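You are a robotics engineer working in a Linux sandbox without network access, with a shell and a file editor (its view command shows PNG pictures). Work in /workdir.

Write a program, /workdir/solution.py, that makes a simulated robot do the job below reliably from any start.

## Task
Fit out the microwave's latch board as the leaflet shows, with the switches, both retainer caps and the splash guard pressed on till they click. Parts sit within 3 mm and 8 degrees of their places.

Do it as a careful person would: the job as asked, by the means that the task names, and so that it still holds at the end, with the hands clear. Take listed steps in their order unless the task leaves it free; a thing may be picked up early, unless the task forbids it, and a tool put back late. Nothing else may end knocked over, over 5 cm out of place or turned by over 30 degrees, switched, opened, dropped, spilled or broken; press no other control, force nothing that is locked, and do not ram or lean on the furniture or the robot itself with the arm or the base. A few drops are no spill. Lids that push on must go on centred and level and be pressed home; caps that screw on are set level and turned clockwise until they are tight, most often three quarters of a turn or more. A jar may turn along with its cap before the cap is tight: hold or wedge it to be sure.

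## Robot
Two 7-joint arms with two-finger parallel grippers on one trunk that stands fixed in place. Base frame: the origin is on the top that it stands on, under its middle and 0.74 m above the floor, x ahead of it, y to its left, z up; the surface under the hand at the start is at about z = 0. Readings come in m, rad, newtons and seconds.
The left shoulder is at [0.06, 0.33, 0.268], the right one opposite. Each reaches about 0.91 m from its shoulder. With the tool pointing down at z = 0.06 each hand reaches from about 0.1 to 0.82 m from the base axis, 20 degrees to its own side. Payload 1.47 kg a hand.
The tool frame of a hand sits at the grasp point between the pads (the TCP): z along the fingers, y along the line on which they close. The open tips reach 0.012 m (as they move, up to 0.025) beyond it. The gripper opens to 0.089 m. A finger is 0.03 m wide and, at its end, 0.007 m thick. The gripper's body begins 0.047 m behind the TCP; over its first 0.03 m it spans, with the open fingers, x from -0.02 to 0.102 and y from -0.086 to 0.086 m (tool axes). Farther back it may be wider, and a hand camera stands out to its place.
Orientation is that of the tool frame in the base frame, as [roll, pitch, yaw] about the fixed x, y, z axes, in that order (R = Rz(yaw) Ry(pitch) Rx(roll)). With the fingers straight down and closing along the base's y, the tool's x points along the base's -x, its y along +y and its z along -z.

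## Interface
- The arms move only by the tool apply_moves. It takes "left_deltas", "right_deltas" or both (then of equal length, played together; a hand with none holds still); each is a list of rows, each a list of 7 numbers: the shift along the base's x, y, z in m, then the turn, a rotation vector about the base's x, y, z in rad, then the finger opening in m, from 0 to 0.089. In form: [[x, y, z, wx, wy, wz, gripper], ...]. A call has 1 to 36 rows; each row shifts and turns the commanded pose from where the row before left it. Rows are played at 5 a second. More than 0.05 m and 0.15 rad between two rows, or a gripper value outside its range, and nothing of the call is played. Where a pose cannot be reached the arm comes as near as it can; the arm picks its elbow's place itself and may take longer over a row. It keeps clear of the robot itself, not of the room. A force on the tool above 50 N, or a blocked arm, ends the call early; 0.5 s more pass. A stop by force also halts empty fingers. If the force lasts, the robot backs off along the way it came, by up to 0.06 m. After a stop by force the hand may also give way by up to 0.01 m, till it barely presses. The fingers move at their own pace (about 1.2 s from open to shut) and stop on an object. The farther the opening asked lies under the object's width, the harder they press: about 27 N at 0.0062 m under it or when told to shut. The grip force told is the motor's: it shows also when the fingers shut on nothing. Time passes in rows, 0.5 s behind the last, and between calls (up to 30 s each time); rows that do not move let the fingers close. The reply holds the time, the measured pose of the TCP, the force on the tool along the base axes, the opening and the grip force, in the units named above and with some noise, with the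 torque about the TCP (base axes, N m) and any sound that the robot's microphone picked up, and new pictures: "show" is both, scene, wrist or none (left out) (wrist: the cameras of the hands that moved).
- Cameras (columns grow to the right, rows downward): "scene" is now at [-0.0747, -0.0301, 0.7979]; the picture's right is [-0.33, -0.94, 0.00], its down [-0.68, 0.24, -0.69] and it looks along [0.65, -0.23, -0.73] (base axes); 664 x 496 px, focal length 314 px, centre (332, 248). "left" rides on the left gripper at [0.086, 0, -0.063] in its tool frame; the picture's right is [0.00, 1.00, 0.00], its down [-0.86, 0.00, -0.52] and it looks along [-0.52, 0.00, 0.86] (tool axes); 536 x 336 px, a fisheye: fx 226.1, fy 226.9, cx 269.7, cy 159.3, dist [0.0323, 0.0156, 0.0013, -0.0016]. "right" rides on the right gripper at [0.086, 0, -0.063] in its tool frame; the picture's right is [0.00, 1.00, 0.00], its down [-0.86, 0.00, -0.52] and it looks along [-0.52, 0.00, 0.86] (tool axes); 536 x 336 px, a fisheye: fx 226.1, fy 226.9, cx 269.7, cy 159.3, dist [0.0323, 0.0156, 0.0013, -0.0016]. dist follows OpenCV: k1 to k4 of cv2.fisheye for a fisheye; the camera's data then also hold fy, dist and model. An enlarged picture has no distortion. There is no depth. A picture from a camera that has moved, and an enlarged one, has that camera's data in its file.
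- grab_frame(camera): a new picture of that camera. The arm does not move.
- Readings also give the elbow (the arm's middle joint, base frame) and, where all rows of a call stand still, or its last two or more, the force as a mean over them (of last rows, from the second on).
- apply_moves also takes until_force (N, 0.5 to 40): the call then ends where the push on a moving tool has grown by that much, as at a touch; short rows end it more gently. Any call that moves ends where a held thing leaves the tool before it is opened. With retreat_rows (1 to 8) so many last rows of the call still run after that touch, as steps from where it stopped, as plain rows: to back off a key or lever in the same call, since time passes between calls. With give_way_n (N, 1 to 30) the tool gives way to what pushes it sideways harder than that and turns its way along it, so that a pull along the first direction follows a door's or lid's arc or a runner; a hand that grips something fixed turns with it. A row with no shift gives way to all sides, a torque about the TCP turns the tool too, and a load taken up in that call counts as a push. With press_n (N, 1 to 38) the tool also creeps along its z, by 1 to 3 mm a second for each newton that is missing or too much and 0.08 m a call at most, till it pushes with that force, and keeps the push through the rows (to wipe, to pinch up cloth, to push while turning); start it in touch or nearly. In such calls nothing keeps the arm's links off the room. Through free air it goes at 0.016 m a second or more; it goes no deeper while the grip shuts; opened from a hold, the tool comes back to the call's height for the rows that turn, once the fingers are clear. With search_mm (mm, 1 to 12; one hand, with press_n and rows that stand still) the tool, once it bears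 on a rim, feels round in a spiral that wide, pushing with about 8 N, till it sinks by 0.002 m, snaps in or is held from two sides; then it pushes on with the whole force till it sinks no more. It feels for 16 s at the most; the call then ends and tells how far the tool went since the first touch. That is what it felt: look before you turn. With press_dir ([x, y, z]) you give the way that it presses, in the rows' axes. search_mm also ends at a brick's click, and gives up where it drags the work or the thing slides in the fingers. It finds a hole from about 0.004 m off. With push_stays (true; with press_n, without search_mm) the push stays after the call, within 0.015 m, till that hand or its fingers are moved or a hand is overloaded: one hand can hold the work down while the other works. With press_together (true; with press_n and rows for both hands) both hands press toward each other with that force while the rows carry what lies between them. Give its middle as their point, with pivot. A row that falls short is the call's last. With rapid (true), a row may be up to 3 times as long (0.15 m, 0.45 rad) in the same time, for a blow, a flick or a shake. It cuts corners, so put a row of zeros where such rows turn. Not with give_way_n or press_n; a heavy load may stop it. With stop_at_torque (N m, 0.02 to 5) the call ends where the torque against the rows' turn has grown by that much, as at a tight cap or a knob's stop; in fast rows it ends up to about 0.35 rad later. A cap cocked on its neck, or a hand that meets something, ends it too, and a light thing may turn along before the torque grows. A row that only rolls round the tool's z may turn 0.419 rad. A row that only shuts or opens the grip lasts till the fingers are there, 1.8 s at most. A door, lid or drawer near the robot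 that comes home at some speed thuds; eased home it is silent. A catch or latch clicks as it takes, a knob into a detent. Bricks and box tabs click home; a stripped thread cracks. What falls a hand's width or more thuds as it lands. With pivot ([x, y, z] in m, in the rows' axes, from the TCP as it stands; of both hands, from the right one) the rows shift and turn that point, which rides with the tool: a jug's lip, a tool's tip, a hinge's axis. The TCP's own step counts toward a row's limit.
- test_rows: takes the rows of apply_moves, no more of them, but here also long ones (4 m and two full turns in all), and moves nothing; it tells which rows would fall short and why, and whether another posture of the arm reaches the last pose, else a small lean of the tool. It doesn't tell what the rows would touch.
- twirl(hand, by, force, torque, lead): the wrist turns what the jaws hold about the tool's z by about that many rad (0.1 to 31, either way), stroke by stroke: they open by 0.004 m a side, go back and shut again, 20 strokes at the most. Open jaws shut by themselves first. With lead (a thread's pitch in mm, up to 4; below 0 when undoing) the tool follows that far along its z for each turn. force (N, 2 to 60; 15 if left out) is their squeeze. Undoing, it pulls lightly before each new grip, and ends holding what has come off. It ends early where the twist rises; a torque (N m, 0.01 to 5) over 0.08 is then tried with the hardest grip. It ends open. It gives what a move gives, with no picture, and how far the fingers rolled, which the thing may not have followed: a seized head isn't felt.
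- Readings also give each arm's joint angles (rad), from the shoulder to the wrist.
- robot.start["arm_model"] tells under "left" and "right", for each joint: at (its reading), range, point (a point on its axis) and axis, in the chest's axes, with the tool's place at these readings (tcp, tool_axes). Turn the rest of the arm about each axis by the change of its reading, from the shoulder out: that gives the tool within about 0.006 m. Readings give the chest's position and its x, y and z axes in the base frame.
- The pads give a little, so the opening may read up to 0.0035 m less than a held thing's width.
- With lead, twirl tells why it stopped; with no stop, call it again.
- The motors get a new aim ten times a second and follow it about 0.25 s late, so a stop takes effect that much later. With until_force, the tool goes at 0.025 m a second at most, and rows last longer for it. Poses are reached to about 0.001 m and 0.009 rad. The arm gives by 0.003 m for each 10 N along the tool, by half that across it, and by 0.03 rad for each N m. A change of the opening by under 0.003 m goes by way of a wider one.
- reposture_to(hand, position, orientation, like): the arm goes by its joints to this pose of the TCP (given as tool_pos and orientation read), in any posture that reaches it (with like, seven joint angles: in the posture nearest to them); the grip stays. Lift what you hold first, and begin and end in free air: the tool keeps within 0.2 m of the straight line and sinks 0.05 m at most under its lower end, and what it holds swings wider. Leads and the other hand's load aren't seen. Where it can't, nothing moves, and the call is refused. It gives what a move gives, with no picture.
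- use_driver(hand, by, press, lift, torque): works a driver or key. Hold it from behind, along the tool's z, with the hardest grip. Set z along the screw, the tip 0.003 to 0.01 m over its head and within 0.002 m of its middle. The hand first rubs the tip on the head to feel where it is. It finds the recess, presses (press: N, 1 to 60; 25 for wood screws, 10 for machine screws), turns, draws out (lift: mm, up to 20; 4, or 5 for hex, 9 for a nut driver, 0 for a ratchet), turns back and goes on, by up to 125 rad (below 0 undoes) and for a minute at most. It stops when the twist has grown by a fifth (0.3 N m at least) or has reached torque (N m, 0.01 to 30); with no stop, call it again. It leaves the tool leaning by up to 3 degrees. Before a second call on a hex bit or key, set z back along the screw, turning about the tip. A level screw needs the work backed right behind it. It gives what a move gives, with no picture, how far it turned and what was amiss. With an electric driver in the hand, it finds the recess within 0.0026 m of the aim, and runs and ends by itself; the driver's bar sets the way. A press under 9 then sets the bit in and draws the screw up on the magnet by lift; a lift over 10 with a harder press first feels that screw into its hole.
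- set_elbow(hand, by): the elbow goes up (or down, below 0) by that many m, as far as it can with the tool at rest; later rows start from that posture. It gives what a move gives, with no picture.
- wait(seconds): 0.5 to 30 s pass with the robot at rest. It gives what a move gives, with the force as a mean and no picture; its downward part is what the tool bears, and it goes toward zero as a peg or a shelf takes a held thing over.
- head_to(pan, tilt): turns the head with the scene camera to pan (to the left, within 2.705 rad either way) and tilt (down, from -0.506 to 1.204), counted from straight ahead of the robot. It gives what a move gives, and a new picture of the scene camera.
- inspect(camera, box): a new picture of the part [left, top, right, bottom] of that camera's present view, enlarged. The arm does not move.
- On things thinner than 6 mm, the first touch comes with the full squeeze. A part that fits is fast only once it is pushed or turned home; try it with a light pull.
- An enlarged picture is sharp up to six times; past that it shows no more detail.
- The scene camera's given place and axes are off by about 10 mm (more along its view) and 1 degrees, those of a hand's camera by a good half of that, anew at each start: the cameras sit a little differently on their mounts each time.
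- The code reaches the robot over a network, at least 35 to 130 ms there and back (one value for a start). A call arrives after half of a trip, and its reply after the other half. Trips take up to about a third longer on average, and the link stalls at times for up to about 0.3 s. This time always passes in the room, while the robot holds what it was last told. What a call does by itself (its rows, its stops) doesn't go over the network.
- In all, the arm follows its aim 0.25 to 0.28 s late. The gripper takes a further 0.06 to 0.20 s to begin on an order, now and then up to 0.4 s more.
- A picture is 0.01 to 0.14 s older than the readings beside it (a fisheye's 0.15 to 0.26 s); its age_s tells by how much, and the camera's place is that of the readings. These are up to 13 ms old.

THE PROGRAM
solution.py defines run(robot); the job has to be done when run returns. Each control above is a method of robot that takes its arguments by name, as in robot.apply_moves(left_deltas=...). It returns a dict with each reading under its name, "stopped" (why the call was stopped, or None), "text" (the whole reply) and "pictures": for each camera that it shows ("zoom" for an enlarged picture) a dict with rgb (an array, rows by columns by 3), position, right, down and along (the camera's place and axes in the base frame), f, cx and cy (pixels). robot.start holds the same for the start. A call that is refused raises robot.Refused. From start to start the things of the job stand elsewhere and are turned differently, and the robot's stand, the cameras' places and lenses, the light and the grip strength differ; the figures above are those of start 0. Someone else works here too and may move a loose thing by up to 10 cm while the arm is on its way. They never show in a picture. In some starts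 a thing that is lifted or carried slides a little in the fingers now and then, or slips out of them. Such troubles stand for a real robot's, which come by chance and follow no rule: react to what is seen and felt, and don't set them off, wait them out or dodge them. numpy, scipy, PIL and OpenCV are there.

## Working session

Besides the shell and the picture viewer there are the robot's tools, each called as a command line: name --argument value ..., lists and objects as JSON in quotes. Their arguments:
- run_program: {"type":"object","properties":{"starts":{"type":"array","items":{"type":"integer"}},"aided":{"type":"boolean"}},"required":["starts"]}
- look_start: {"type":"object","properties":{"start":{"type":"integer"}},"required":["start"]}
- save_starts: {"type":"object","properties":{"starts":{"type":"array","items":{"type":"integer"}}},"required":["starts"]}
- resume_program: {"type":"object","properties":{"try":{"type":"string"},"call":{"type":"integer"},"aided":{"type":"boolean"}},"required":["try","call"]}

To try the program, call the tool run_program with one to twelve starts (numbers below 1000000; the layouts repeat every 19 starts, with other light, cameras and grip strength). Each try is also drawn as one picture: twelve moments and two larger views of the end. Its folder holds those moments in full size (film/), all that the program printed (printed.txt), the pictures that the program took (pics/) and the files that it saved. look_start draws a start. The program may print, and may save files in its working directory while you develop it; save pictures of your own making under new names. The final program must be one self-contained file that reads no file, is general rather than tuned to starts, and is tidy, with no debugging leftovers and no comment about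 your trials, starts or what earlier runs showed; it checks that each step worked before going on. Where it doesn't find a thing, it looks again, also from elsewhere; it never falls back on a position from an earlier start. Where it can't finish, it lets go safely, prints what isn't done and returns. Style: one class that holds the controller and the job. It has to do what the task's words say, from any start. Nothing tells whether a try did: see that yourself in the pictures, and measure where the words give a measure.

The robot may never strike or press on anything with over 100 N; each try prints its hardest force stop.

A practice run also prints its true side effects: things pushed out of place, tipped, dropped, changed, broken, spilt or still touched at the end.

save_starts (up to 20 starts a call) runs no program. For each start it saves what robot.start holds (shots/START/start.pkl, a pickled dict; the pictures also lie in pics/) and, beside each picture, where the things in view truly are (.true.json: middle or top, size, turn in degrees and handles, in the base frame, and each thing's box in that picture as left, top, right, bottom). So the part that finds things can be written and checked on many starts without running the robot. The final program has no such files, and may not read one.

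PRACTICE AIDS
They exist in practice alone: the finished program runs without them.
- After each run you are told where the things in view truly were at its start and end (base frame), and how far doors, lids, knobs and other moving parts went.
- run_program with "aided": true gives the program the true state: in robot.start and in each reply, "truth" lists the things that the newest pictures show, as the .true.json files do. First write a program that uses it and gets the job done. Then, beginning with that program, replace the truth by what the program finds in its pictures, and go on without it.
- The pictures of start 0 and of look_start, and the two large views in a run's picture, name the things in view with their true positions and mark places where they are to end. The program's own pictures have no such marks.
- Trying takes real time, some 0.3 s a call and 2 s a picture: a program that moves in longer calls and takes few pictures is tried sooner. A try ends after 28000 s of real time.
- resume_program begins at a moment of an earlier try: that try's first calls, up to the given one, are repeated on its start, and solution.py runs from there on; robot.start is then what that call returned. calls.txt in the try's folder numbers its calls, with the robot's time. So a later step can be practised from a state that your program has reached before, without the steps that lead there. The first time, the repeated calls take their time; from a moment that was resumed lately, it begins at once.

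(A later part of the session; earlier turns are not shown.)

```bash
cd /workdir; N=40 python dev/sum.py 026 | grep -v "load guard"
```

```text
##### 026_start137
Trouble after 1 of 8 steps: it is not between the fingers
[107 300s] tplan red left w=17.9 open=23.0 pick [185. 46.8 -2.2] lean 0 put [ 73.9 154.7 9.8] lean 0 1.9s
 #183 repos l n=1 -> p=[317. 364.8 129. ] F=[0.1 0. 0.4] w=9.2/0.0 he held thing left the tool; the commanded pose is now the
Trouble after 2 of 8 steps: the left arm was stopped on its way: stopped (left hand): the held thing left the tool; the commanded pose is now the measured one
[207 544s] tplan blue left w=17.9 open=28.0 pick [-31.1 277. -1.4] lean 10 put [ 50.5 169.3 8.5] lean 61 3.2s
[243 644s] tplan blue left w=17.9 open=28.0 pick [ 89.6 140.9 12.5] lean 40 put [ 85.1 142.2 12.8] lean 40 2.5s
[279 749s] tplan blue left w=17.9 open=28.0 pick [ 59.6 161.6 16.9] lean 40 put [ 80.3 154. 12.6] lean 23 1.3s
[348 938s] load yellow w 13.2 held [ 0.9 0. 26.7] seen-held [ 0. 0.2 1.7 4.1 -0.2 0.7] support 0.63
[384 1042s] load green w 13.3 held [ 0.3 0. 27.2] seen-held [ 0.1 -1.1 2.4 -1.5 0.1 -0. ] support 0.66
##### 026_start162
[ 50 157s] search black 6 [135.8 -59.7 -3.2 63.1 -32.4 -64.7] merit 0.21 lead 0.01
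[ 50 160s] search cap 6 [137.4 -57.8 3.5 -90.8 -0. 90.2] merit 0.18 lead 0.00
[ 83 253s] in place black 2 [ 1.1 -0.2 1.9 1. -3.2 -1. ] support 0.62 clicks 1
[139 388s] tplan blue left w=17.9 open=28.0 pick [ 79.5 243.1 4.6] lean 22 put [ 1.6 192. 13.3] lean 30 2.0s
[270 718s] search cap 6 [ 113.3 15.1 -5.8 -130. 0. -91.4] merit 0.27 lead 0.04
[270 720s] tplan green left w=74.0 open=84.0 pick [ 71.2 107.8 1.5] lean 0 put [ 63.2 155.7 1.6] lean 0 2.3s
[348 909s] load cap w 14.8 held [ 0.4 0. 28.5] seen-held [ 0.1 -0.4 0.4 -4.2 -0. 0.1] support 0.54
[409 1070s] tplan cap left w=14.8 open=24.8 pick [178.3 -58.3 -3.6] lean 0 put [ 78.7 151.9 8.3] lean 0 4.7s
##### 026_start200
[ 51 180s] load black w 18.2 held [-2.8 -1. 26.9] seen-held [ 0.1 1. 1.9 1.2 0.1 -0.1] support 0.73
[119 353s] tplan blue left w=17.9 open=23.0 pick [ 76.2 245.8 2.6] lean 21 put [ -5.7 193.7 12.3] lean 23 2.1s
[222 630s] tplan green left w=74.0 open=84.0 pick [ 71. 107.8 1.5] lean 0 put [ 63.2 155.7 1.4] lean 0 3.0s
[352 988s] tplan cap left w=14.8 open=24.8 pick [178.6 -57. -1.9] lean 0 put [ 55.3 160.7 10.1] lean 0 4.2s
##### 026_start202
[ 50 175s] search black 6 [ 116.4 -234.8 -22. -17.8 -89.9 110.5] merit 0.73 lead 0.04
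[ 50 184s] search cap 6 [ 124.8 -244.7 -20.6 -90.2 0. 6.7] merit 0.32 lead 0.00
[ 68 234s] tplan black right w=36.8 open=46.8 pick [ 112.6 -248.7 -2.6] lean 60 put [88.4 90.4 7.8] lean 0 3.0s
Trouble after 0 of 8 steps: it is not between the fingers
[127 400s] load black w 16.5 held [-1.8 -1. 27.8] seen-held [ 0.7 0.2 -2.3 2.2 0. 1. ] support 0.54
[141 438s] PRESS HOME
[372 1091s] tplan guard left w=50.0 open=60.0 pick [225.8 97.7 -1.1] lean 27 put [106.3 88.3 26.7] lean 21 19.5s
##### 026_start203
[ 50 172s] tplan black right w=17.9 open=23.0 pick [ 185.7 -106. -2.2] lean 0 put [ 62.2 -158.1 9.8] lean 0 2.0s
Trouble after 0 of 8 steps: it is not between the fingers
[218 597s] tplan yellow right w=8.5 open=13.5 pick [173.8 82.6 6.6] lean 21 put [ 84. -173.1 10.5] lean 52 4.8s
##### 026_start204
 #49 repos l n=1 -> p=[373.1 -70.8 96.1] F=[-1. 0.6 -0.1] w=10.2/0.1 he held thing left the tool; the commanded pose is now the
Trouble after 0 of 8 steps: the left arm was stopped on its way: stopped (left hand): the held thing left the tool; the commanded pose is now the measured one
[169 443s] search cap 6 [ 180.8 150.2 -7.9 -108.2 -0. 166.7] merit 0.20 lead 0.01
[187 487s] search cap 6 [176.7 140.3 -5.9 -51.8 -0. 90.4] merit 0.29 lead 0.03
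[241 633s] tplan yellow left w=6.2 open=16.2 pick [198.5 -5.1 3.7] lean 49 put [ 88.3 162.9 9.6] lean 4 7.7s
[337 917s] tplan cap left w=14.8 open=24.8 pick [-44.8 251.4 -3.9] lean 0 put [ 55.3 160.7 8.1] lean 0 2.3s
##### 026_start205
Trouble after 0 of 8 steps: it is not between the fingers
[184 504s] load yellow w 13.4 held [-0.1 0. 27.2] seen-held [-0.1 -0. 1.8 5.2 0. -0.7] support 0.69
Trouble after 4 of 8 steps: it is not between the fingers
[231 612s] tplan green left w=74.0 open=84.0 pick [71.3 88. 1.5] lean 0 put [97.6 88.6 1.5] lean 0 1.8s
 #333 repos l n=1 -> p=[368.6 79.5 103.5] F=[-0.5 -0.6 -0.2] w=6.2/0.0 he held thing left the tool; the commanded pose is now the
Trouble after 6 of 8 steps: the left arm was stopped on its way: stopped (left hand): the held thing left the tool; the commanded pose is now the measured one
##### 026_start210
[224 596s] search cap 6 [ 109.2 65. -12.3 -124.5 0. -73. ] merit 0.19 lead 0.00
[268 702s] load cap w 15.0 held [ 0.4 0. 27.4] seen-held [-0. 1. -0.1 3.1 -0.1 -0. ] support 0.62
[327 888s] tplan guard left w=11.1 open=21.1 pick [174.8 -4. 8.6] lean 21 put [ 71.5 120. 17.6] lean 20 38.4s
[353 1018s] tplan guard left w=2.7 open=12.7 pick [131.1 86.4 19.5] lean 45 put [ 71.8 332.7 7.1] lean 60 29.6s
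##### 026_start212
[119 326s] tplan blue left w=36.8 open=46.8 pick [-86.2 209.5 -2.2] lean 0 put [ 30.6 161.9 14.3] lean 43 8.7s
##### 026_start217
[ 51 166s] load black w 18.4 held [-2. -1. 26.6] seen-held [0. 1. 1.8 0.8 0. 0.2] support 0.71
[129 359s] search guard 6 [210.5 -20.6 -30.2 0. -0. 3.5] merit 0.79 lead 0.05
[147 409s] tplan blue NONE 4.9s
[147 412s] tplan guard left w=27.2 open=37.2 pick [210.5 -20.6 1.4] lean 0 put [101. 260.5 1.4] lean 0 2.8s
[190 519s] tplan blue left w=36.8 open=46.8 pick [176.6 29.2 -3.2] lean 0 put [105.7 114.8 8.8] lean 0 0.5s
##### 026_start233
[262 697s] tplan cap left w=14.8 open=24.8 pick [ 33. 257. -1.8] lean 60 put [ 47.2 150. 11.4] lean 8 3.1s
 REFUSED reposture_to left [0.4 0.2 0.2] it found no way there; nothing moved
[335 883s] tplan cap right w=14.8 open=24.8 pick [ 25.5 162.4 10.2] lean 0 put [ 36.1 144.7 11.5] lean 60 1.0s
[372 992s] load cap w 14.8 held [-0.3 0. 26.9] seen-held [ 0.1 -0.4 0.2 -3.3 0. -0. ] support 0.60
##### 026_start235
Trouble after 1 of 8 steps: it is not between the fingers
[282 719s] tplan cap left w=14.8 open=24.8 pick [181.6 169.3 -1.7] lean 60 put [114.2 78.5 11.4] lean 8 3.2s
[309 795s] tplan cap right w=14.8 open=24.8 pick [91.1 88.2 10. ] lean 0 put [102.3 74.9 11.6] lean 60 1.0s
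```

```bash
cd /workdir && cat build.sh && ./build.sh && wc solution.py job.py && cmp solution.py job.py && echo same && awk 'length>118' solution.py | head && python dev/unused.py; ls src; grep -n "open(\|import " solution.py
```

```text
#!/bin/bash
# build.sh [tail]  -> job.py (the real program) and solution.py (job.py plus an optional dev tail)
cd /workdir
cat src/[a-z]_*.py > job.py
if [ -n "$1" ]; then cat job.py dev/$1.py > solution.py; else cp job.py solution.py; fi
  1798  11313  91040 solution.py
  1798  11313  91040 job.py
  3596  22626 182080 total
same
meth __init__
func run
undefined []
a_geometry.py
b_things.py
c_vision.py
d_parts.py
e_grips.py
m_motion.py
n_find.py
o_handle.py
p_mount.py
10:from functools import lru_cache
11:from itertools import islice, product
12:from types import SimpleNamespace as Record
14:import cv2
15:import numpy as np
16:from scipy.spatial import ConvexHull
17:from scipy.spatial.transform import Rotation
```

```bash
cd /workdir && sed -n 1,330p job.py
```

```text
"""Fit out a microwave's latch board: three switches, two levers, two caps and the splash guard.

The head camera finds the board, the leaflet stand and the loose parts. The hand cameras are
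calibrated on the board and measure each part by fitting its shape to close-up pictures. A part
that lies badly is first laid down upright in a free place. Each part is then put on under force
control, pressed till it clicks, and looked at again in its place.

Lengths are metres, except in the shape tables, which are in millimetres. A pose is a 4x4 matrix.
"""
from functools import lru_cache
from itertools import islice, product
from types import SimpleNamespace as Record

import cv2
import numpy as np
from scipy.spatial import ConvexHull
from scipy.spatial.transform import Rotation

MM = 0.001
DEG = np.pi / 180
EX, EY, EZ = np.eye(3)


# ---------------------------------------------------------------- poses

def unit(v):
    return v / (np.linalg.norm(v, axis=-1, keepdims=True) + 1e-12)


def pose(position=(0, 0, 0), turn=(0, 0, 0)):
    """A pose from a position and either a rotation vector or a rotation matrix."""
    turn = np.array(turn, float)
    result = np.eye(4)
    result[:3, :3] = cv2.Rodrigues(turn)[0] if turn.ndim == 1 else turn
    result[:3, 3] = position
    return result


def twist(six):
    return pose(six[:3], six[3:6])


def inverse(a):
    return pose(-a[:3, :3].T @ a[:3, 3], a[:3, :3].T)


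def apply(a, points):
    return points @ a[:3, :3].T + a[:3, 3]


def shifted(a, by):
    return pose(by) @ a


def turn_between(a, b):
    """The rotation vector, in base axes, that turns pose a into pose b."""
    return Rotation.from_matrix(b[:3, :3] @ a[:3, :3].T).as_rotvec()


def angle(u, v):
    return np.arccos(np.clip(unit(u) @ unit(v), -1, 1))


def swing(u, v):
    """The shortest rotation vector that takes direction u to direction v."""
    axis = np.cross(u, v)
    if np.linalg.norm(axis) < 1e-7:
        axis = np.cross(u, EY)
    return unit(axis) * angle(u, v)


def heading(yaw):
    return np.array([np.cos(yaw), np.sin(yaw), 0])


def wrap(a):
    return (a + np.pi) % (2 * np.pi) - np.pi


def tool_pose(position, yaw, lean=(0, 0, 0)):
    """The fingers point down, the camera stands out toward yaw, and then the whole hand leans."""
    return pose(position, lean) @ pose(turn=yaw * EZ) @ np.diag([1.0, -1, -1, 1])


def yaw_and_lean(tool):
    lean = swing(-EZ, tool[:3, 2])
    ahead = pose(turn=-lean)[:3, :3] @ tool[:3, 0]
    return np.arctan2(ahead[1], ahead[0]), lean


# ---------------------------------------------------------------- shapes

def box(x0, x1, y0, y1, z0, z1, bevel=0.0, paint="body", kind="box"):
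    return Record(kind=kind, lo=np.array([x0, y0, z0]) * MM, hi=np.array([x1, y1, z1]) * MM,
                  bevel=bevel * MM, paint=paint)


def block(lo, hi):
    """A box between two corners that are given in metres."""
    return box(*np.ravel([lo, hi], "F") / MM)


def cylinder(x, y, radius, z0, z1, bevel=0.0, paint="body", kind="cylinder"):
    return box(x - radius, x + radius, y - radius, y + radius, z0, z1, bevel, paint, kind)


def hole(x, y, radius, z0, z1):
    return cylinder(x, y, radius, z0, z1, kind="hole")


def solids(shape):
    return [s for s in shape if s.kind != "hole"]


def distance(shape, points):
    """The signed distance of points from a shape."""
    result = np.full(points.shape[:-1], np.inf)
    for s in solids(shape):
        centred = np.abs(points - (s.lo + s.hi) / 2)
        gap = centred - (s.hi - s.lo) / 2
        if s.kind == "cylinder":
            gap[..., 0] = np.hypot(centred[..., 0], centred[..., 1]) - (s.hi[0] - s.lo[0]) / 2
            gap[..., 1] = -1
        outside = np.sqrt((np.maximum(gap, 0) ** 2).sum(-1))
        result = np.minimum(result, outside + np.minimum(gap.max(-1), 0))
    return result


def hidden(shape, points, eye):
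    """Which of the points the shape hides from the eye."""
    ray = eye - points
    ray = np.where(np.abs(ray) < 1e-9, 1e-9, ray)
    result = np.zeros(len(points), bool)
    for s in solids(shape):
        a, b = (s.lo - points) / ray, (s.hi - points) / ray
        enter, leave = np.minimum(a, b).max(1), np.maximum(a, b).min(1)
        if s.kind == "cylinder":
            start, way = (points - (s.lo + s.hi) / 2)[:, :2], ray[:, :2]
            square, cross = (way ** 2).sum(1), (start * way).sum(1)
            excess = (start ** 2).sum(1) - ((s.hi[0] - s.lo[0]) / 2) ** 2
            root = np.sqrt(np.maximum(cross ** 2 - square * excess, 0))
            enter = np.maximum(enter, (-cross - root) / square)
            leave = np.minimum(leave, (-cross + root) / square)
        result |= (leave > np.maximum(enter, 0) + 1e-9) & (enter < 1)
    return result


def grid(lo, hi, step):
    spans = [np.linspace(a, b, int(np.ceil((b - a) / step - 1e-9)) + 1) for a, b in zip(lo, hi)]
    return np.stack(np.meshgrid(*spans, indexing="ij"), -1).reshape(-1, len(spans))


def skin(shape, step):
    """Points on the surfaces of a shape's solids, about step apart."""
    points = []
    for s in solids(shape):
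        if s.kind == "box":
            inner = grid(s.lo, s.hi, step)
            points.append(inner[(np.isclose(inner, s.lo) | np.isclose(inner, s.hi)).any(1)])
        else:
            radius = (s.hi[0] - s.lo[0]) / 2
            count = 4 * max(4, int(np.ceil(np.pi * radius / 2 / step)))
            ring = np.array([heading(a) for a in np.arange(count) * 2 * np.pi / count]) * radius
            for axial in grid(s.lo + [radius, radius, 0], s.hi - [radius, radius, 0], step):
                points += [axial + ring, axial[None]]
    return np.vstack(points)


def corners(shape):
    """The corners of a shape's convex hull."""
    points = skin(shape, 1.0)
    return points[ConvexHull(points).vertices]


def edge_points(shape, step):
    """Samples along a shape's edges: place, tangent, and the normals of the two faces that meet."""
    rows = []

    def add(place, tangent, first, second, bevel, is_hole):
        ones = np.ones((len(place), 1))
        rows.append(np.hstack([place, tangent * ones, first * ones, second * ones,
                               bevel * ones, is_hole * ones]))

    for s in shape:
        middle, half = (s.lo + s.hi) / 2, (s.hi - s.lo) / 2
        if s.kind == "box":
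            for along, u, v in product(range(3), (-1, 1), (-1, 1)):
                if half[along] > 0.75 * MM:
                    count = max(2, int(2 * half[along] / step))
                    tangent, first, second = np.roll(np.eye(3), -along, 0) * [[1], [u], [v]]
                    share = np.linspace(-1, 1, count + 2)[1:-1, None]
                    add(middle + half * (share * tangent + first + second),
                        tangent, first, second, s.bevel, False)
        else:
            count = max(12, int(2 * np.pi * half[0] / step))
            ring = np.array([heading(a) for a in np.arange(count) * 2 * np.pi / count])
            for end in (-EZ, EZ):
                add(middle + half * (ring + end), np.cross(EZ, ring), end,
                    -ring if s.kind == "hole" else ring, s.bevel, s.kind == "hole")
    rows = np.vstack(rows)
    place, first, second, is_hole = rows[:, :3], rows[:, 6:9], rows[:, 9:12], rows[:, 13] > 0
    thin = 0.1 * MM
    buried = ((distance(shape, place + thin * (first - second / 2)) < 0)
              | (distance(shape, place + thin * (second - first / 2)) < 0))
    at_surface = ((distance(shape, place - thin * first) < 0)
                  & (distance(shape, place + thin * first) > 0))
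    return rows[np.where(is_hole, at_surface, ~buried)]


def model(shape, step):
    return Record(shape=shape, step=step, edges=edge_points(shape, step), corners=corners(shape))


def visible_edges(thing, eye):
    """The places and tangents of a model's edge samples that show from the eye."""
    rows = [thing.edges]
    for s in thing.shape:
        middle, half = (s.lo + s.hi) / 2, (s.hi - s.lo) / 2
        toward = (eye - middle) * [1, 1, 0]
        sine = half[0] / (np.linalg.norm(toward) + 1e-9)
        if s.kind == "cylinder" and half[2] > MM and sine < 1:
            toward = unit(toward)
            share = np.linspace(-1, 1, max(2, int(2 * half[2] / thing.step)) + 2)[1:-1, None]
            for side in (-1, 1):
                out = toward * sine + side * np.cross(EZ, toward) * np.sqrt(1 - sine ** 2)
                rest = np.r_[EZ, unit(out + 0.3 * toward), unit(out - 0.3 * toward), 0, 0]
                rows.append(np.hstack([middle + half * (out + share * EZ),
                                       np.tile(rest, (len(share), 1))]))
    rows = np.vstack(rows)
    facing = np.stack([(rows[:, k:k + 3] * (eye - rows[:, :3])).sum(1) > 0 for k in (6, 9)], 1)
    keep = np.where(rows[:, 13] > 0, facing[:, 0], facing.any(1))
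    place, tangent, first, second, bevel, is_hole = np.split(rows[keep], [3, 6, 9, 12, 13], 1)
    rim = ~facing[keep].all(1)
    both = first + second * (1 - is_hole)
    out = unit(np.cross(tangent, eye - place))
    out *= np.where((out * both).sum(1, keepdims=True) < 0, -1, 1)
    seen = ~hidden(thing.shape, place + 0.1 * MM * both, eye)
    place = place + bevel * (np.where(rim[:, None], out, both * 0.707) - both)
    return Record(place=place[seen], tangent=tangent[seen])


# ---------------------------------------------------------------- the things of the job

# The latch board's frame lies in the middle of its plate's top, with x toward the rail.
PLATE_HEIGHT, JOB_BOARD_HEIGHT = 0.030, 0.012
STATIONS = (-66, 0, 66)
LEVER_POSTS = (-40, 33)
PLATE = [box(-40, 40, -95.9, 95.9, -4.25, 0), box(36.9, 40, -95.9, 95.9, 0, 6, 0.5)]
FIXTURE = [box(-49.6, 49.6, -114.7, 114.7, -18, -4.25)]
FIXTURE += [cylinder(x, y, 3.45, -4.25, -2.45) for x, y in product((-41, 41), (-106, 106))]
STUDS = [cylinder(14, y, 3, 0, 16.7) for y in LEVER_POSTS]
STUDS += [cylinder(-17.7, y, 2.6, 0, 11.5) for y in (-36, 36)]
STUDS += [s for y in STATIONS for s in (
    cylinder(-10.3, y - 15.4, 1.3, 0, 7.5), cylinder(-19.9, y + 6.9, 1.3, 0, 7.5),
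    box(-21, -9.2, y - 21.5, y - 18.7, 0, 4.2), box(21.3, 24.7, y - 4, y + 4, 0, 5.1))]
JOB_BOARD = [box(-62, 158, -225, 225, -30, -18)]
BOARD = model(PLATE + FIXTURE, 3 * MM)
STUD_POINTS = skin(STUDS, 2 * MM)

# The leaflet stand's frame lies in the middle of the sheet's lower edge, with x to the reader.
STAND_HALF_WIDTH, STAND_DEPTH, STAND_HEIGHT, STAND_LEAN = 0.21, 0.193, 0.265, 0.152

# A part's frame lies in its underside, with the axes of the board when the part is in its place.
SWITCH = [box(-7.95, 7.95, -13.95, 13.95, 0, 10.1), box(7.95, 10, 1.8, 5.8, 2.7, 7.4, 0.4, "white"),
          hole(4.8, -11.1, 1.86, 0, 10.1), hole(-4.8, 11.1, 1.86, 0, 10.1)]
SWITCH += [box(x - 0.3, x + 0.3, 13.95, 22.8, 2.7, 7.4, paint="brass") for x in (-4.5, 4.5)]
HUB = [cylinder(0, 0, 7.05, 0, 9.5, 0.5), hole(0, 0, 3.4, 0, 9.5)]
SHORT_LEVER = HUB + [box(-4, 4, -30.3, 0, 0, 8.5, 0.4), box(-14.9, -4, -29.2, -23, 0.1, 8.4, 0.6)]
LONG_LEVER = HUB + [box(-4, 4, -37, 37, 0, 8.5, 0.4)]
LONG_LEVER += [box(-14.8, -4, y, y + 6, 0.1, 8.4, 0.6) for y in (-36, 30)]
CAP = [cylinder(0, 0, 7.4, 0, 10.2, 0.5), cylinder(0, 0, 5.9, 10.2, 11.5, 0.3), hole(0, 0, 4.3, 0, 7)]
GUARD = [box(-13.6, 13.6, -87.8, 87.8, 12.3, 15, 0.3), box(-13.6, -12, -87.8, 87.8, 0.3, 12.3, 0.3),
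         box(-3.7, 2.9, -25, 25, 15, 26.8, 0.6)]
GUARD += [s for y in (-36, 36) for s in (cylinder(-0.55, y, 5.55, 0.2, 12.3, 0.3),
                                         hole(-0.55, y, 4.1, 0.2, 11))]


def stand_distance(points):
    """About how far points, given in the stand's frame, are from the leaflet stand."""
    x, y, z = np.moveaxis(points, -1, 0)
    along = np.clip((z * STAND_HEIGHT - x * STAND_LEAN) / (STAND_HEIGHT ** 2 + STAND_LEAN ** 2), 0, 1)
    gap = np.hypot(x + along * STAND_LEAN, z - along * STAND_HEIGHT)
    within = (x * STAND_HEIGHT + z * STAND_LEAN < 0) & (z < STAND_HEIGHT) & (x > -STAND_DEPTH)
    return np.hypot(np.where(within, 0, gap), np.maximum(np.abs(y) - STAND_HALF_WIDTH, 0))


# ---------------------------------------------------------------- the hand

OPEN = 0.089
CAMERA_MOUNT = pose([0.086, 0, -0.063],
                    Rotation.from_matrix([[0, -0.8557, -0.5175], [1, 0, 0], [0, -0.5175, 0.8557]]).as_matrix())


def tip_reach(opening):
    """How far the fingertips reach beyond the grasp point."""
    return np.interp(opening, [0.024, 0.04, 0.06, 0.075, OPEN], [0.0252, 0.024, 0.0213, 0.0175, 0.012])


def finger_shape(inner, outer):
    """The room that the fingers sweep between two openings, in the tool's frame."""
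    near, far = inner / 2 / MM, outer / 2 / MM
    tip, back = tip_reach(inner) / MM, tip_reach(outer) / MM
    shape = []
    for half_width, start, end, low, high in ((15.2, near, far + 6.6, back - 41, tip),
                                              (9, near + 3, far + 13.3, back - 41, tip - 8),
                                              (12, near + 3, far + 20, back - 58, tip - 40),
                                              (9, near, far + 36, back - 75, tip - 53),
                                              (9, near, far + 52, back - 95, tip - 63)):
        shape += [box(-half_width, half_width, start, end, low, high),
                  box(-half_width, half_width, -end, -start, low, high)]
    return shape


HAND_BODY = [box(-24, 24, -50, 50, -80, -37), box(-39, 39, -54, 54, -190, -70),
             box(70, 110, -20, 20, -103, -60), box(30, 80, -8, 8, -125, -80),
             box(-62, -30, -21, 21, -127, -74)]


@lru_cache
def hand_skin(opening_mm):
    """Points on the hand, with the room that its fingers take up to that opening."""
    return skin(HAND_BODY + finger_shape(0, opening_mm * MM), 0.03)


# ---------------------------------------------------------------- the arm

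def arm_frames(arm, joints):
    """Each joint's point and axis, and the tool's pose, at these joint angles."""
    frame, points, axes = arm.chest, [], []
    for point, axis, turned in zip(arm.points, arm.axes, joints - arm.zero):
```

run_program --starts '[304,305,306,307,308,309,310,311,312,313,314,315]' --aided false

```text
start 304: the program ran to its end; ended at 944 s after 553 calls; force stops 0; side effects: none; picture: runs/027_start304/film.png
truly, at the start (base frame, m): yellow switch lever middle [0.513, -0.346, 0.013], turned 127.0 degrees; green switch lever middle [0.533, 0.094, 0.017], turned -178.0 degrees; black door switch middle [0.604, -0.098, 0.005], turned 47.0 degrees; red door switch middle [0.458, -0.271, 0.017], turned -44.0 degrees; blue door switch middle [0.417, 0.18, 0.005], turned -8.0 degrees; black retainer cap middle [0.605, 0.034, 0.006], turned 104.0 degrees; black retainer cap middle [0.455, 0.048, 0.018], turned 106.0 degrees; splash guard middle [0.496, -0.09, 0.026], turned -84.0 degrees; latch leaflet middle [0.224, -0.234, 0.133], turned 89.0 degrees; latch board middle [0.402, -0.11, 0.03], turned 90.0 degrees; latch job board middle [0.45, -0.11, 0.006], turned 90.0 degrees
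truly, at the end (base frame, m): yellow switch lever middle [0.412, -0.162, 0.035], turned 90.0 degrees; green switch lever middle [0.412, -0.077, 0.035], turned 90.0 degrees; black door switch middle [0.388, -0.176, 0.035], turned 90.0 degrees; red door switch middle [0.388, -0.11, 0.035], turned 90.0 degrees; blue door switch middle [0.388, -0.044, 0.035], turned 91.0 degrees; black retainer cap middle [0.416, -0.077, 0.046], turned -168.0 degrees; black retainer cap middle [0.416, -0.15, 0.046], turned 64.0 degrees; splash guard middle [0.384, -0.11, 0.044], turned 90.0 degrees; latch leaflet middle [0.224, -0.234, 0.133], turned 89.0 degrees; blue work t-shirt middle [0.339, 0.821, 0.016]
Trouble after 2 of 8 steps: the right arm was stopped on its way: stopped (right hand): the held thing left the tool; the commanded pose is now the measured one
Trouble after 6 of 8 steps: it is not between the fingers

start 305: the program ran to its end; ended at 797 s after 426 calls; force stops 0; side effects: none; picture: runs/027_start305/film.png
truly, at the start (base frame, m): yellow switch lever middle [0.575, 0.003, 0.005], turned -39.0 degrees; green switch lever middle [0.457, 0.127, 0.017], turned 106.0 degrees; black door switch middle [0.432, -0.081, 0.017], turned -79.0 degrees; red door switch middle [0.458, -0.231, 0.005], turned -143.0 degrees; blue door switch middle [0.497, 0.294, 0.005], turned 71.0 degrees; black retainer cap middle [0.293, 0.258, 0.018], turned -59.0 degrees; black retainer cap middle [0.368, 0.322, 0.006], turned -165.0 degrees; splash guard middle [0.539, 0.0, 0.011], turned -91.0 degrees; latch job board middle [0.4, 0.04, 0.006], turned 90.0 degrees; latch board middle [0.352, 0.04, 0.03], turned 90.0 degrees; latch leaflet middle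 [0.163, -0.003, 0.133], turned 92.0 degrees
truly, at the end (base frame, m): yellow switch lever middle [0.361, -0.012, 0.035], turned 89.0 degrees; green switch lever middle [0.361, 0.073, 0.035], turned 90.0 degrees; black door switch middle [0.338, -0.026, 0.035], turned 90.0 degrees; red door switch middle [0.338, 0.04, 0.035], turned 90.0 degrees; blue door switch middle [0.338, 0.106, 0.035], turned 90.0 degrees; black retainer cap middle [0.366, 0.073, 0.046], turned 89.0 degrees; black retainer cap middle [0.366, 0.0, 0.046], turned -11.0 degrees; splash guard middle [0.334, 0.04, 0.044], turned 90.0 degrees
Trouble after 3 of 8 steps: the left arm was stopped on its way: stopped (left hand): the held thing left the tool; the commanded pose is now the measured one

start 306: the program ran to its end; ended at 673 s after 408 calls; force stops 0; side effects: none; picture: runs/027_start306/film.png
truly, at the start (base frame, m): yellow switch lever middle [0.429, -0.504, 0.005], turned -82.0 degrees; green switch lever middle [0.5, -0.103, 0.017], turned 105.0 degrees; black door switch middle [0.602, -0.327, 0.005], turned 166.0 degrees; red door switch middle [0.605, -0.404, 0.005], turned 9.0 degrees; blue door switch middle [0.304, -0.045, 0.005], turned 85.0 degrees; black retainer cap middle [0.604, -0.027, 0.006], turned 131.0 degrees; black retainer cap middle [0.536, 0.01, 0.018], turned -21.0 degrees; splash guard middle [0.552, -0.223, 0.021], turned 145.0 degrees; latch board middle [0.402, -0.21, 0.03], turned 90.0 degrees; latch job board middle [0.45, -0.21, 0.006], turned 90.0 degrees; latch leaflet middle [0.224, -0.291, 0.133], turned 90.0 degrees
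truly, at the end (base frame, m): yellow switch lever middle [0.411, -0.262, 0.035], turned 90.0 degrees; green switch lever middle [0.411, -0.177, 0.035], turned 90.0 degrees; black door switch middle [0.388, -0.276, 0.035], turned 90.0 degrees; red door switch middle [0.388, -0.21, 0.035], turned 90.0 degrees; blue door switch middle [0.388, -0.144, 0.035], turned 91.0 degrees; black retainer cap middle [0.416, -0.25, 0.046], turned -168.0 degrees; black retainer cap middle [0.416, -0.177, 0.046], turned -60.0 degrees; splash guard middle [0.384, -0.21, 0.044], turned 90.0 degrees; latch leaflet middle [0.224, -0.291, 0.133], turned 90.0 degrees; blue work t-shirt middle [0.339, 0.721, 0.016]; latch board middle [0.402, -0.21, 0.03], turned 90.0 degrees; latch job board middle [0.45, -0.21, 0.006], turned 90.0 degrees
Trouble after 2 of 8 steps: it is not between the fingers
Trouble after 3 of 8 steps: the right arm was stopped on its way: stopped (right hand): the held thing left the tool; the commanded pose is now the measured one

start 307: the program ran to its end; ended at 603 s after 341 calls; force stops 0; side effects: none; picture: runs/027_start307/film.png
truly, at the start (base frame, m): yellow switch lever middle [0.309, -0.111, 0.017], turned -177.0 degrees; green switch lever middle [0.3, 0.357, 0.005], turned 127.0 degrees; black door switch middle [0.571, 0.014, 0.005], turned 88.0 degrees; red door switch middle [0.538, 0.176, 0.005], turned 73.0 degrees; blue door switch middle [0.277, 0.245, 0.009], turned 68.0 degrees; black retainer cap middle [0.484, 0.235, 0.018], turned 175.0 degrees; black retainer cap middle [0.535, 0.29, 0.006], turned 66.0 degrees; splash guard middle [0.466, 0.04, 0.026], turned 90.0 degrees; latch job board middle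 [0.4, 0.04, 0.006], turned 90.0 degrees; latch board middle [0.352, 0.04, 0.03], turned 90.0 degrees; latch leaflet middle [0.162, -0.002, 0.133], turned 91.0 degrees
truly, at the end (base frame, m): yellow switch lever middle [0.361, -0.011, 0.035], turned 90.0 degrees; green switch lever middle [0.362, 0.073, 0.035], turned 90.0 degrees; black door switch middle [0.338, -0.026, 0.035], turned 90.0 degrees; red door switch middle [0.338, 0.04, 0.035], turned 90.0 degrees; blue door switch middle [0.338, 0.106, 0.035], turned 90.0 degrees; black retainer cap middle [0.366, 0.0, 0.046], turned -95.0 degrees; black retainer cap middle [0.366, 0.073, 0.046], turned -143.0 degrees; splash guard middle [0.335, 0.04, 0.044], turned 90.0 degrees

start 308: the program ran to its end; ended at 647 s after 378 calls; force stops 0; side effects: none; picture: runs/027_start308/film.png
truly, at the start (base frame, m): yellow switch lever middle [0.33, -0.028, 0.017], turned 90.0 degrees; green switch lever middle [0.515, 0.418, 0.005], turned -147.0 degrees; black door switch middle [0.408, -0.015, 0.017], turned 34.0 degrees; red door switch middle [0.557, 0.247, 0.005], turned -64.0 degrees; blue door switch middle [0.28, 0.44, 0.005], turned -137.0 degrees; black retainer cap middle [0.247, 0.291, 0.006], turned 75.0 degrees; black retainer cap middle [0.551, 0.047, 0.006], turned -124.0 degrees; splash guard middle [0.465, 0.14, 0.026], turned 90.0 degrees; latch board middle [0.352, 0.14, 0.03], turned 90.0 degrees; latch job board middle [0.4, 0.14, 0.006], turned 90.0 degrees; latch leaflet middle [0.159, 0.02, 0.133], turned 90.0 degrees
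truly, at the end (base frame, m): yellow switch lever middle [0.361, 0.089, 0.035], turned 90.0 degrees; green switch lever middle [0.361, 0.173, 0.035], turned 90.0 degrees; black door switch middle [0.338, 0.075, 0.035], turned 90.0 degrees; red door switch middle [0.338, 0.141, 0.035], turned 89.0 degrees; blue door switch middle [0.338, 0.207, 0.035], turned 90.0 degrees; black retainer cap middle [0.366, 0.173, 0.046], turned 128.0 degrees; black retainer cap middle [0.366, 0.1, 0.046], turned -20.0 degrees; splash guard middle [0.334, 0.14, 0.044], turned 89.0 degrees
Trouble after 0 of 8 steps: it is not between the fingers

start 309: the program ran to its end; ended at 714 s after 409 calls; force stops 0; side effects: none; picture: runs/027_start309/film.png
truly, at the start (base frame, m): yellow switch lever middle [0.434, -0.14, 0.017], turned 1.0 degrees; green switch lever middle [0.562, 0.066, 0.005], turned -15.0 degrees; black door switch middle [0.571, -0.055, 0.005], turned -98.0 degrees; red door switch middle [0.54, -0.237, 0.005], turned 14.0 degrees; blue door switch middle [0.365, 0.337, 0.005], turned 133.0 degrees; black retainer cap middle [0.459, -0.046, 0.018], turned 124.0 degrees; black retainer cap middle [0.393, 0.286, 0.006], turned 147.0 degrees; splash guard middle [0.51, 0.207, 0.021], turned -128.0 degrees; latch board middle [0.352, 0.04, 0.03], turned 90.0 degrees; latch leaflet middle [0.169, -0.02, 0.133], turned 88.0 degrees; latch job board middle [0.4, 0.04, 0.006], turned 90.0 degrees
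truly, at the end (base frame, m): yellow switch lever middle [0.362, -0.012, 0.035], turned 90.0 degrees; green switch lever middle [0.361, 0.073, 0.035], turned 90.0 degrees; black door switch middle [0.338, -0.025, 0.035], turned 90.0 degrees; red door switch middle [0.338, 0.041, 0.035], turned 90.0 degrees; blue door switch middle [0.338, 0.107, 0.035], turned 90.0 degrees; black retainer cap middle [0.366, 0.0, 0.046], turned 132.0 degrees; black retainer cap middle [0.366, 0.073, 0.046], turned -143.0 degrees; splash guard middle [0.334, 0.04, 0.044], turned 90.0 degrees
Trouble after 5 of 8 steps: it has slid in the fingers

start 310: the program ran to its end; ended at 677 s after 398 calls; force stops 0; side effects: none; picture: runs/027_start310/film.png
truly, at the start (base frame, m): yellow switch lever middle [0.558, -0.247, 0.017], turned -13.0 degrees; green switch lever middle [0.345, 0.187, 0.005], turned 126.0 degrees; black door switch middle [0.61, -0.298, 0.005], turned -131.0 degrees; red door switch middle [0.543, -0.072, 0.017], turned -142.0 degrees; blue door switch middle [0.569, 0.002, 0.013], turned 159.0 degrees; black retainer cap middle [0.587, 0.088, 0.006], turned 94.0 degrees; black retainer cap middle [0.456, 0.171, 0.006], turned 93.0 degrees; splash guard middle [0.595, -0.127, 0.014], turned 94.0 degrees; latch board middle [0.402, -0.11, 0.03], turned 90.0 degrees; latch leaflet middle [0.223, -0.148, 0.133], turned 91.0 degrees; latch job board middle [0.45, -0.11, 0.006], turned 90.0 degrees
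truly, at the end (base frame, m): yellow switch lever middle [0.412, -0.161, 0.035], turned 90.0 degrees; green switch lever middle [0.411, -0.077, 0.035], turned 89.0 degrees; black door switch middle [0.388, -0.176, 0.035], turned 90.0 degrees; red door switch middle [0.388, -0.11, 0.035], turned 90.0 degrees; blue door switch middle [0.388, -0.044, 0.035], turned 90.0 degrees; black retainer cap middle [0.416, -0.077, 0.046], turned 48.0 degrees; black retainer cap middle [0.416, -0.15, 0.046], turned -145.0 degrees; splash guard middle [0.385, -0.11, 0.044], turned 90.0 degrees; blue work t-shirt middle [0.339, 0.821, 0.016]; latch leaflet middle [0.223, -0.148, 0.133], turned 91.0 degrees

start 311: the program ran to its end; ended at 2762 s after 1674 calls; force stops 0; side effects: latch retainer on the floor; pressed on wally- with the arm or base; picture: runs/027_start311/film.png
truly, at the start (base frame, m): yellow switch lever middle [0.571, 0.1, 0.005], turned -57.0 degrees; green switch lever middle [0.507, 0.299, 0.011], turned -103.0 degrees; black door switch middle [0.363, -0.257, 0.005], turned 148.0 degrees; red door switch middle [0.462, 0.038, 0.017], turned -122.0 degrees; blue door switch middle [0.368, 0.332, 0.005], turned -12.0 degrees; black retainer cap middle [0.56, 0.152, 0.006], turned -99.0 degrees; black retainer cap middle [0.541, 0.198, 0.006], turned -55.0 degrees; splash guard middle [0.53, -0.187, 0.014], turned -98.0 degrees; latch board middle [0.352, 0.04, 0.03], turned 90.0 degrees; latch leaflet middle [0.168, 0.004, 0.133], turned 91.0 degrees; latch job board middle [0.4, 0.04, 0.006], turned 90.0 degrees
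truly, at the end (base frame, m): yellow switch lever middle [0.362, -0.011, 0.035], turned 90.0 degrees; green switch lever middle [0.361, 0.073, 0.035], turned 90.0 degrees; black door switch middle [0.338, -0.025, 0.035], turned 90.0 degrees; red door switch middle [0.338, 0.041, 0.035], turned 90.0 degrees; blue door switch middle [0.338, 0.107, 0.035], turned 91.0 degrees; black retainer cap middle [0.366, 0.0, 0.046], turned 38.0 degrees; black retainer cap middle [2.008, -0.488, -0.733], turned 27.0 degrees; splash guard middle [0.53, -0.187, 0.014], turned -98.0 degrees
Trouble after 0 of 8 steps: the left arm was stopped on its way: stopped (left hand): the held thing left the tool; the commanded pose is now the measured one
Trouble after 1 of 8 steps: the left arm was stopped on its way: stopped (left hand): the held thing left the tool; the commanded pose is now the measured one
Trouble after 5 of 8 steps: the left arm was stopped on its way: stopped (left hand): the held thing left the tool; the commanded pose is now the measured one
Trouble after 5 of 8 steps: the right arm was stopped on its way: stopped (right hand): the held thing left the tool; the commanded pose is now the measured one
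Trouble after 6 of 8 steps: the right arm was stopped on its way: stopped (right hand): the arm was blocked (upper arm on something outside); the commanded pose is now the measured one
Trouble after 6 of 8 steps: the right arm was stopped on its way: stopped (right hand): the arm was blocked (upper arm on something outside); the commanded pose is now the measured one
Trouble after 6 of 8 steps: the right arm was stopped on its way: stopped (right hand): the arm was blocked (upper arm on something outside); the commanded pose is now the measured one
Trouble after 6 of 8 steps: the right arm was stopped on its way: stopped (right hand): the arm was blocked (upper arm on something outside); the commanded pose is now the measured one
Trouble after 6 of 8 steps: the right arm was stopped on its way: stopped (right hand): the arm was blocked (upper arm on something outside); the commanded pose is now the measured one
Trouble after 6 of 8 steps: the right arm was stopped on its way: stopped (right hand): the arm was blocked (upper arm on something outside); the commanded pose is now the measured one
Trouble after 6 of 8 steps: the right arm was stopped on its way: stopped (right hand): the arm was blocked (upper arm on something outside); the commanded pose is now the measured one
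Trouble after 6 of 8 steps: the board and its leaflet were not found
Trouble after 6 of 8 steps: the board and its leaflet were not found
Trouble after 6 of 8 steps: the board and its leaflet were not found
Not put on: retainer cap, splash guard

start 312: the program ran to its end; ended at 839 s after 471 calls; force stops 0; side effects: none; picture: runs/027_start312/film.png
truly, at the start (base frame, m): yellow switch lever middle [0.506, -0.073, 0.017], turned -153.0 degrees; green switch lever middle [0.296, 0.348, 0.005], turned 97.0 degrees; black door switch middle [0.507, 0.015, 0.017], turned 79.0 degrees; red door switch middle [0.351, -0.285, 0.005], turned 149.0 degrees; blue door switch middle [0.52, 0.07, 0.005], turned -95.0 degrees; black retainer cap middle [0.558, 0.138, 0.006], turned 18.0 degrees; black retainer cap middle [0.451, 0.065, 0.018], turned -116.0 degrees; splash guard middle [0.562, 0.019, 0.014], turned 93.0 degrees; latch board middle [0.352, 0.04, 0.03], turned 90.0 degrees; latch job board middle [0.4, 0.04, 0.006], turned 90.0 degrees; latch leaflet middle [0.158, -0.005, 0.133], turned 90.0 degrees
truly, at the end (base frame, m): yellow switch lever middle [0.362, -0.012, 0.035], turned 90.0 degrees; green switch lever middle [0.361, 0.073, 0.035], turned 90.0 degrees; black door switch middle [0.338, -0.026, 0.035], turned 90.0 degrees; red door switch middle [0.338, 0.04, 0.035], turned 90.0 degrees; blue door switch middle [0.338, 0.106, 0.035], turned 90.0 degrees; black retainer cap middle [0.366, 0.0, 0.046], turned -93.0 degrees; black retainer cap middle [0.366, 0.073, 0.046], turned 164.0 degrees; splash guard middle [0.334, 0.04, 0.044], turned 90.0 degrees
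Trouble after 1 of 8 steps: the left hand could not be lifted: stopped in row 6 (left hand): the held thing left the tool; the commanded pose is now the measured one
Trouble after 1 of 8 steps: the left arm was stopped on its way: stopped (left hand): the held thing left the tool; the commanded pose is now the measured one
Trouble after 3 of 8 steps: the left arm was stopped on its way: stopped (left hand): the held thing left the tool; the commanded pose is now the measured one

start 313: the program ran to its end; ended at 640 s after 378 calls; force stops 0; side effects: none; picture: runs/027_start313/film.png
truly, at the start (base frame, m): yellow switch lever middle [0.54, -0.307, 0.017], turned -96.0 degrees; green switch lever middle [0.583, -0.115, 0.012], turned -178.0 degrees; black door switch middle [0.547, -0.248, 0.017], turned 154.0 degrees; red door switch middle [0.535, -0.385, 0.005], turned 71.0 degrees; blue door switch middle [0.35, 0.133, 0.01], turned -124.0 degrees; black retainer cap middle [0.448, 0.099, 0.018], turned 46.0 degrees; black retainer cap middle [0.61, 0.15, 0.006], turned -34.0 degrees; splash guard middle [0.515, -0.11, 0.026], turned 90.0 degrees; latch leaflet middle [0.221, -0.256, 0.133], turned 92.0 degrees; latch board middle [0.402, -0.11, 0.03], turned 90.0 degrees; latch job board middle [0.45, -0.11, 0.006], turned 90.0 degrees
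truly, at the end (base frame, m): yellow switch lever middle [0.411, -0.162, 0.035], turned 91.0 degrees; green switch lever middle [0.411, -0.077, 0.035], turned 90.0 degrees; black door switch middle [0.388, -0.176, 0.035], turned 90.0 degrees; red door switch middle [0.388, -0.11, 0.035], turned 90.0 degrees; blue door switch middle [0.388, -0.044, 0.035], turned 90.0 degrees; black retainer cap middle [0.416, -0.15, 0.046], turned 24.0 degrees; black retainer cap middle [0.416, -0.077, 0.046], turned 10.0 degrees; splash guard middle [0.384, -0.11, 0.044], turned 89.0 degrees; latch leaflet middle [0.221, -0.256, 0.133], turned 92.0 degrees; blue work t-shirt middle [0.339, 0.821, 0.016]
Trouble after 1 of 8 steps: it is not between the fingers

start 314: the program ran to its end; ended at 749 s after 425 calls; force stops 0; side effects: none; picture: runs/027_start314/film.png
truly, at the start (base frame, m): yellow switch lever middle [0.395, -0.109, 0.017], turned 160.0 degrees; green switch lever middle [0.427, 0.148, 0.017], turned -88.0 degrees; black door switch middle [0.441, -0.273, 0.005], turned -96.0 degrees; red door switch middle [0.548, 0.159, 0.005], turned 127.0 degrees; blue door switch middle [0.428, 0.271, 0.013], turned 131.0 degrees; black retainer cap middle [0.518, -0.017, 0.006], turned -10.0 degrees; black retainer cap middle [0.557, -0.008, 0.006], turned -4.0 degrees; splash guard middle [0.466, 0.04, 0.026], turned 90.0 degrees; latch board middle [0.352, 0.04, 0.03], turned 90.0 degrees; latch job board middle [0.4, 0.04, 0.006], turned 90.0 degrees; latch leaflet middle [0.169, -0.002, 0.133], turned 92.0 degrees
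truly, at the end (base frame, m): yellow switch lever middle [0.362, -0.012, 0.035], turned 90.0 degrees; green switch lever middle [0.361, 0.073, 0.035], turned 89.0 degrees; black door switch middle [0.338, -0.026, 0.035], turned 90.0 degrees; red door switch middle [0.338, 0.04, 0.035], turned 90.0 degrees; blue door switch middle [0.338, 0.106, 0.035], turned 90.0 degrees; black retainer cap middle [0.366, 0.073, 0.046], turned -7.0 degrees; black retainer cap middle [0.366, 0.0, 0.046], turned -113.0 degrees; splash guard middle [0.334, 0.04, 0.044], turned 90.0 degrees

start 315: the program ran to its end; ended at 658 s after 381 calls; force stops 0; side effects: none; picture: runs/027_start315/film.png
truly, at the start (base frame, m): yellow switch lever middle [0.607, -0.234, 0.005], turned -68.0 degrees; green switch lever middle [0.501, -0.075, 0.017], turned -65.0 degrees; black door switch middle [0.465, -0.483, 0.017], turned 176.0 degrees; red door switch middle [0.538, -0.402, 0.017], turned -152.0 degrees; blue door switch middle [0.374, -0.068, 0.017], turned -108.0 degrees; black retainer cap middle [0.486, 0.012, 0.006], turned -118.0 degrees; black retainer cap middle [0.315, -0.069, 0.006], turned 139.0 degrees; splash guard middle [0.515, -0.26, 0.026], turned 90.0 degrees; latch leaflet middle [0.22, -0.361, 0.133], turned 89.0 degrees; latch board middle [0.402, -0.26, 0.03], turned 90.0 degrees; latch job board middle [0.45, -0.26, 0.006], turned 90.0 degrees
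truly, at the end (base frame, m): yellow switch lever middle [0.412, -0.311, 0.035], turned 90.0 degrees; green switch lever middle [0.412, -0.227, 0.035], turned 90.0 degrees; black door switch middle [0.388, -0.326, 0.035], turned 90.0 degrees; red door switch middle [0.388, -0.26, 0.035], turned 90.0 degrees; blue door switch middle [0.388, -0.194, 0.035], turned 90.0 degrees; black retainer cap middle [0.416, -0.3, 0.046], turned -138.0 degrees; black retainer cap middle [0.416, -0.227, 0.046], turned -116.0 degrees; splash guard middle [0.384, -0.26, 0.044], turned 90.0 degrees; latch leaflet middle [0.22, -0.361, 0.133], turned 89.0 degrees; blue work t-shirt middle [0.339, 0.671, 0.016]; latch board middle [0.402, -0.26, 0.03], turned 90.0 degrees; latch job board middle [0.45, -0.26, 0.006], turned 90.0 degrees
Trouble after 0 of 8 steps: the right arm was stopped on its way: stopped (right hand): the held thing left the tool; the commanded pose is now the measured one
```

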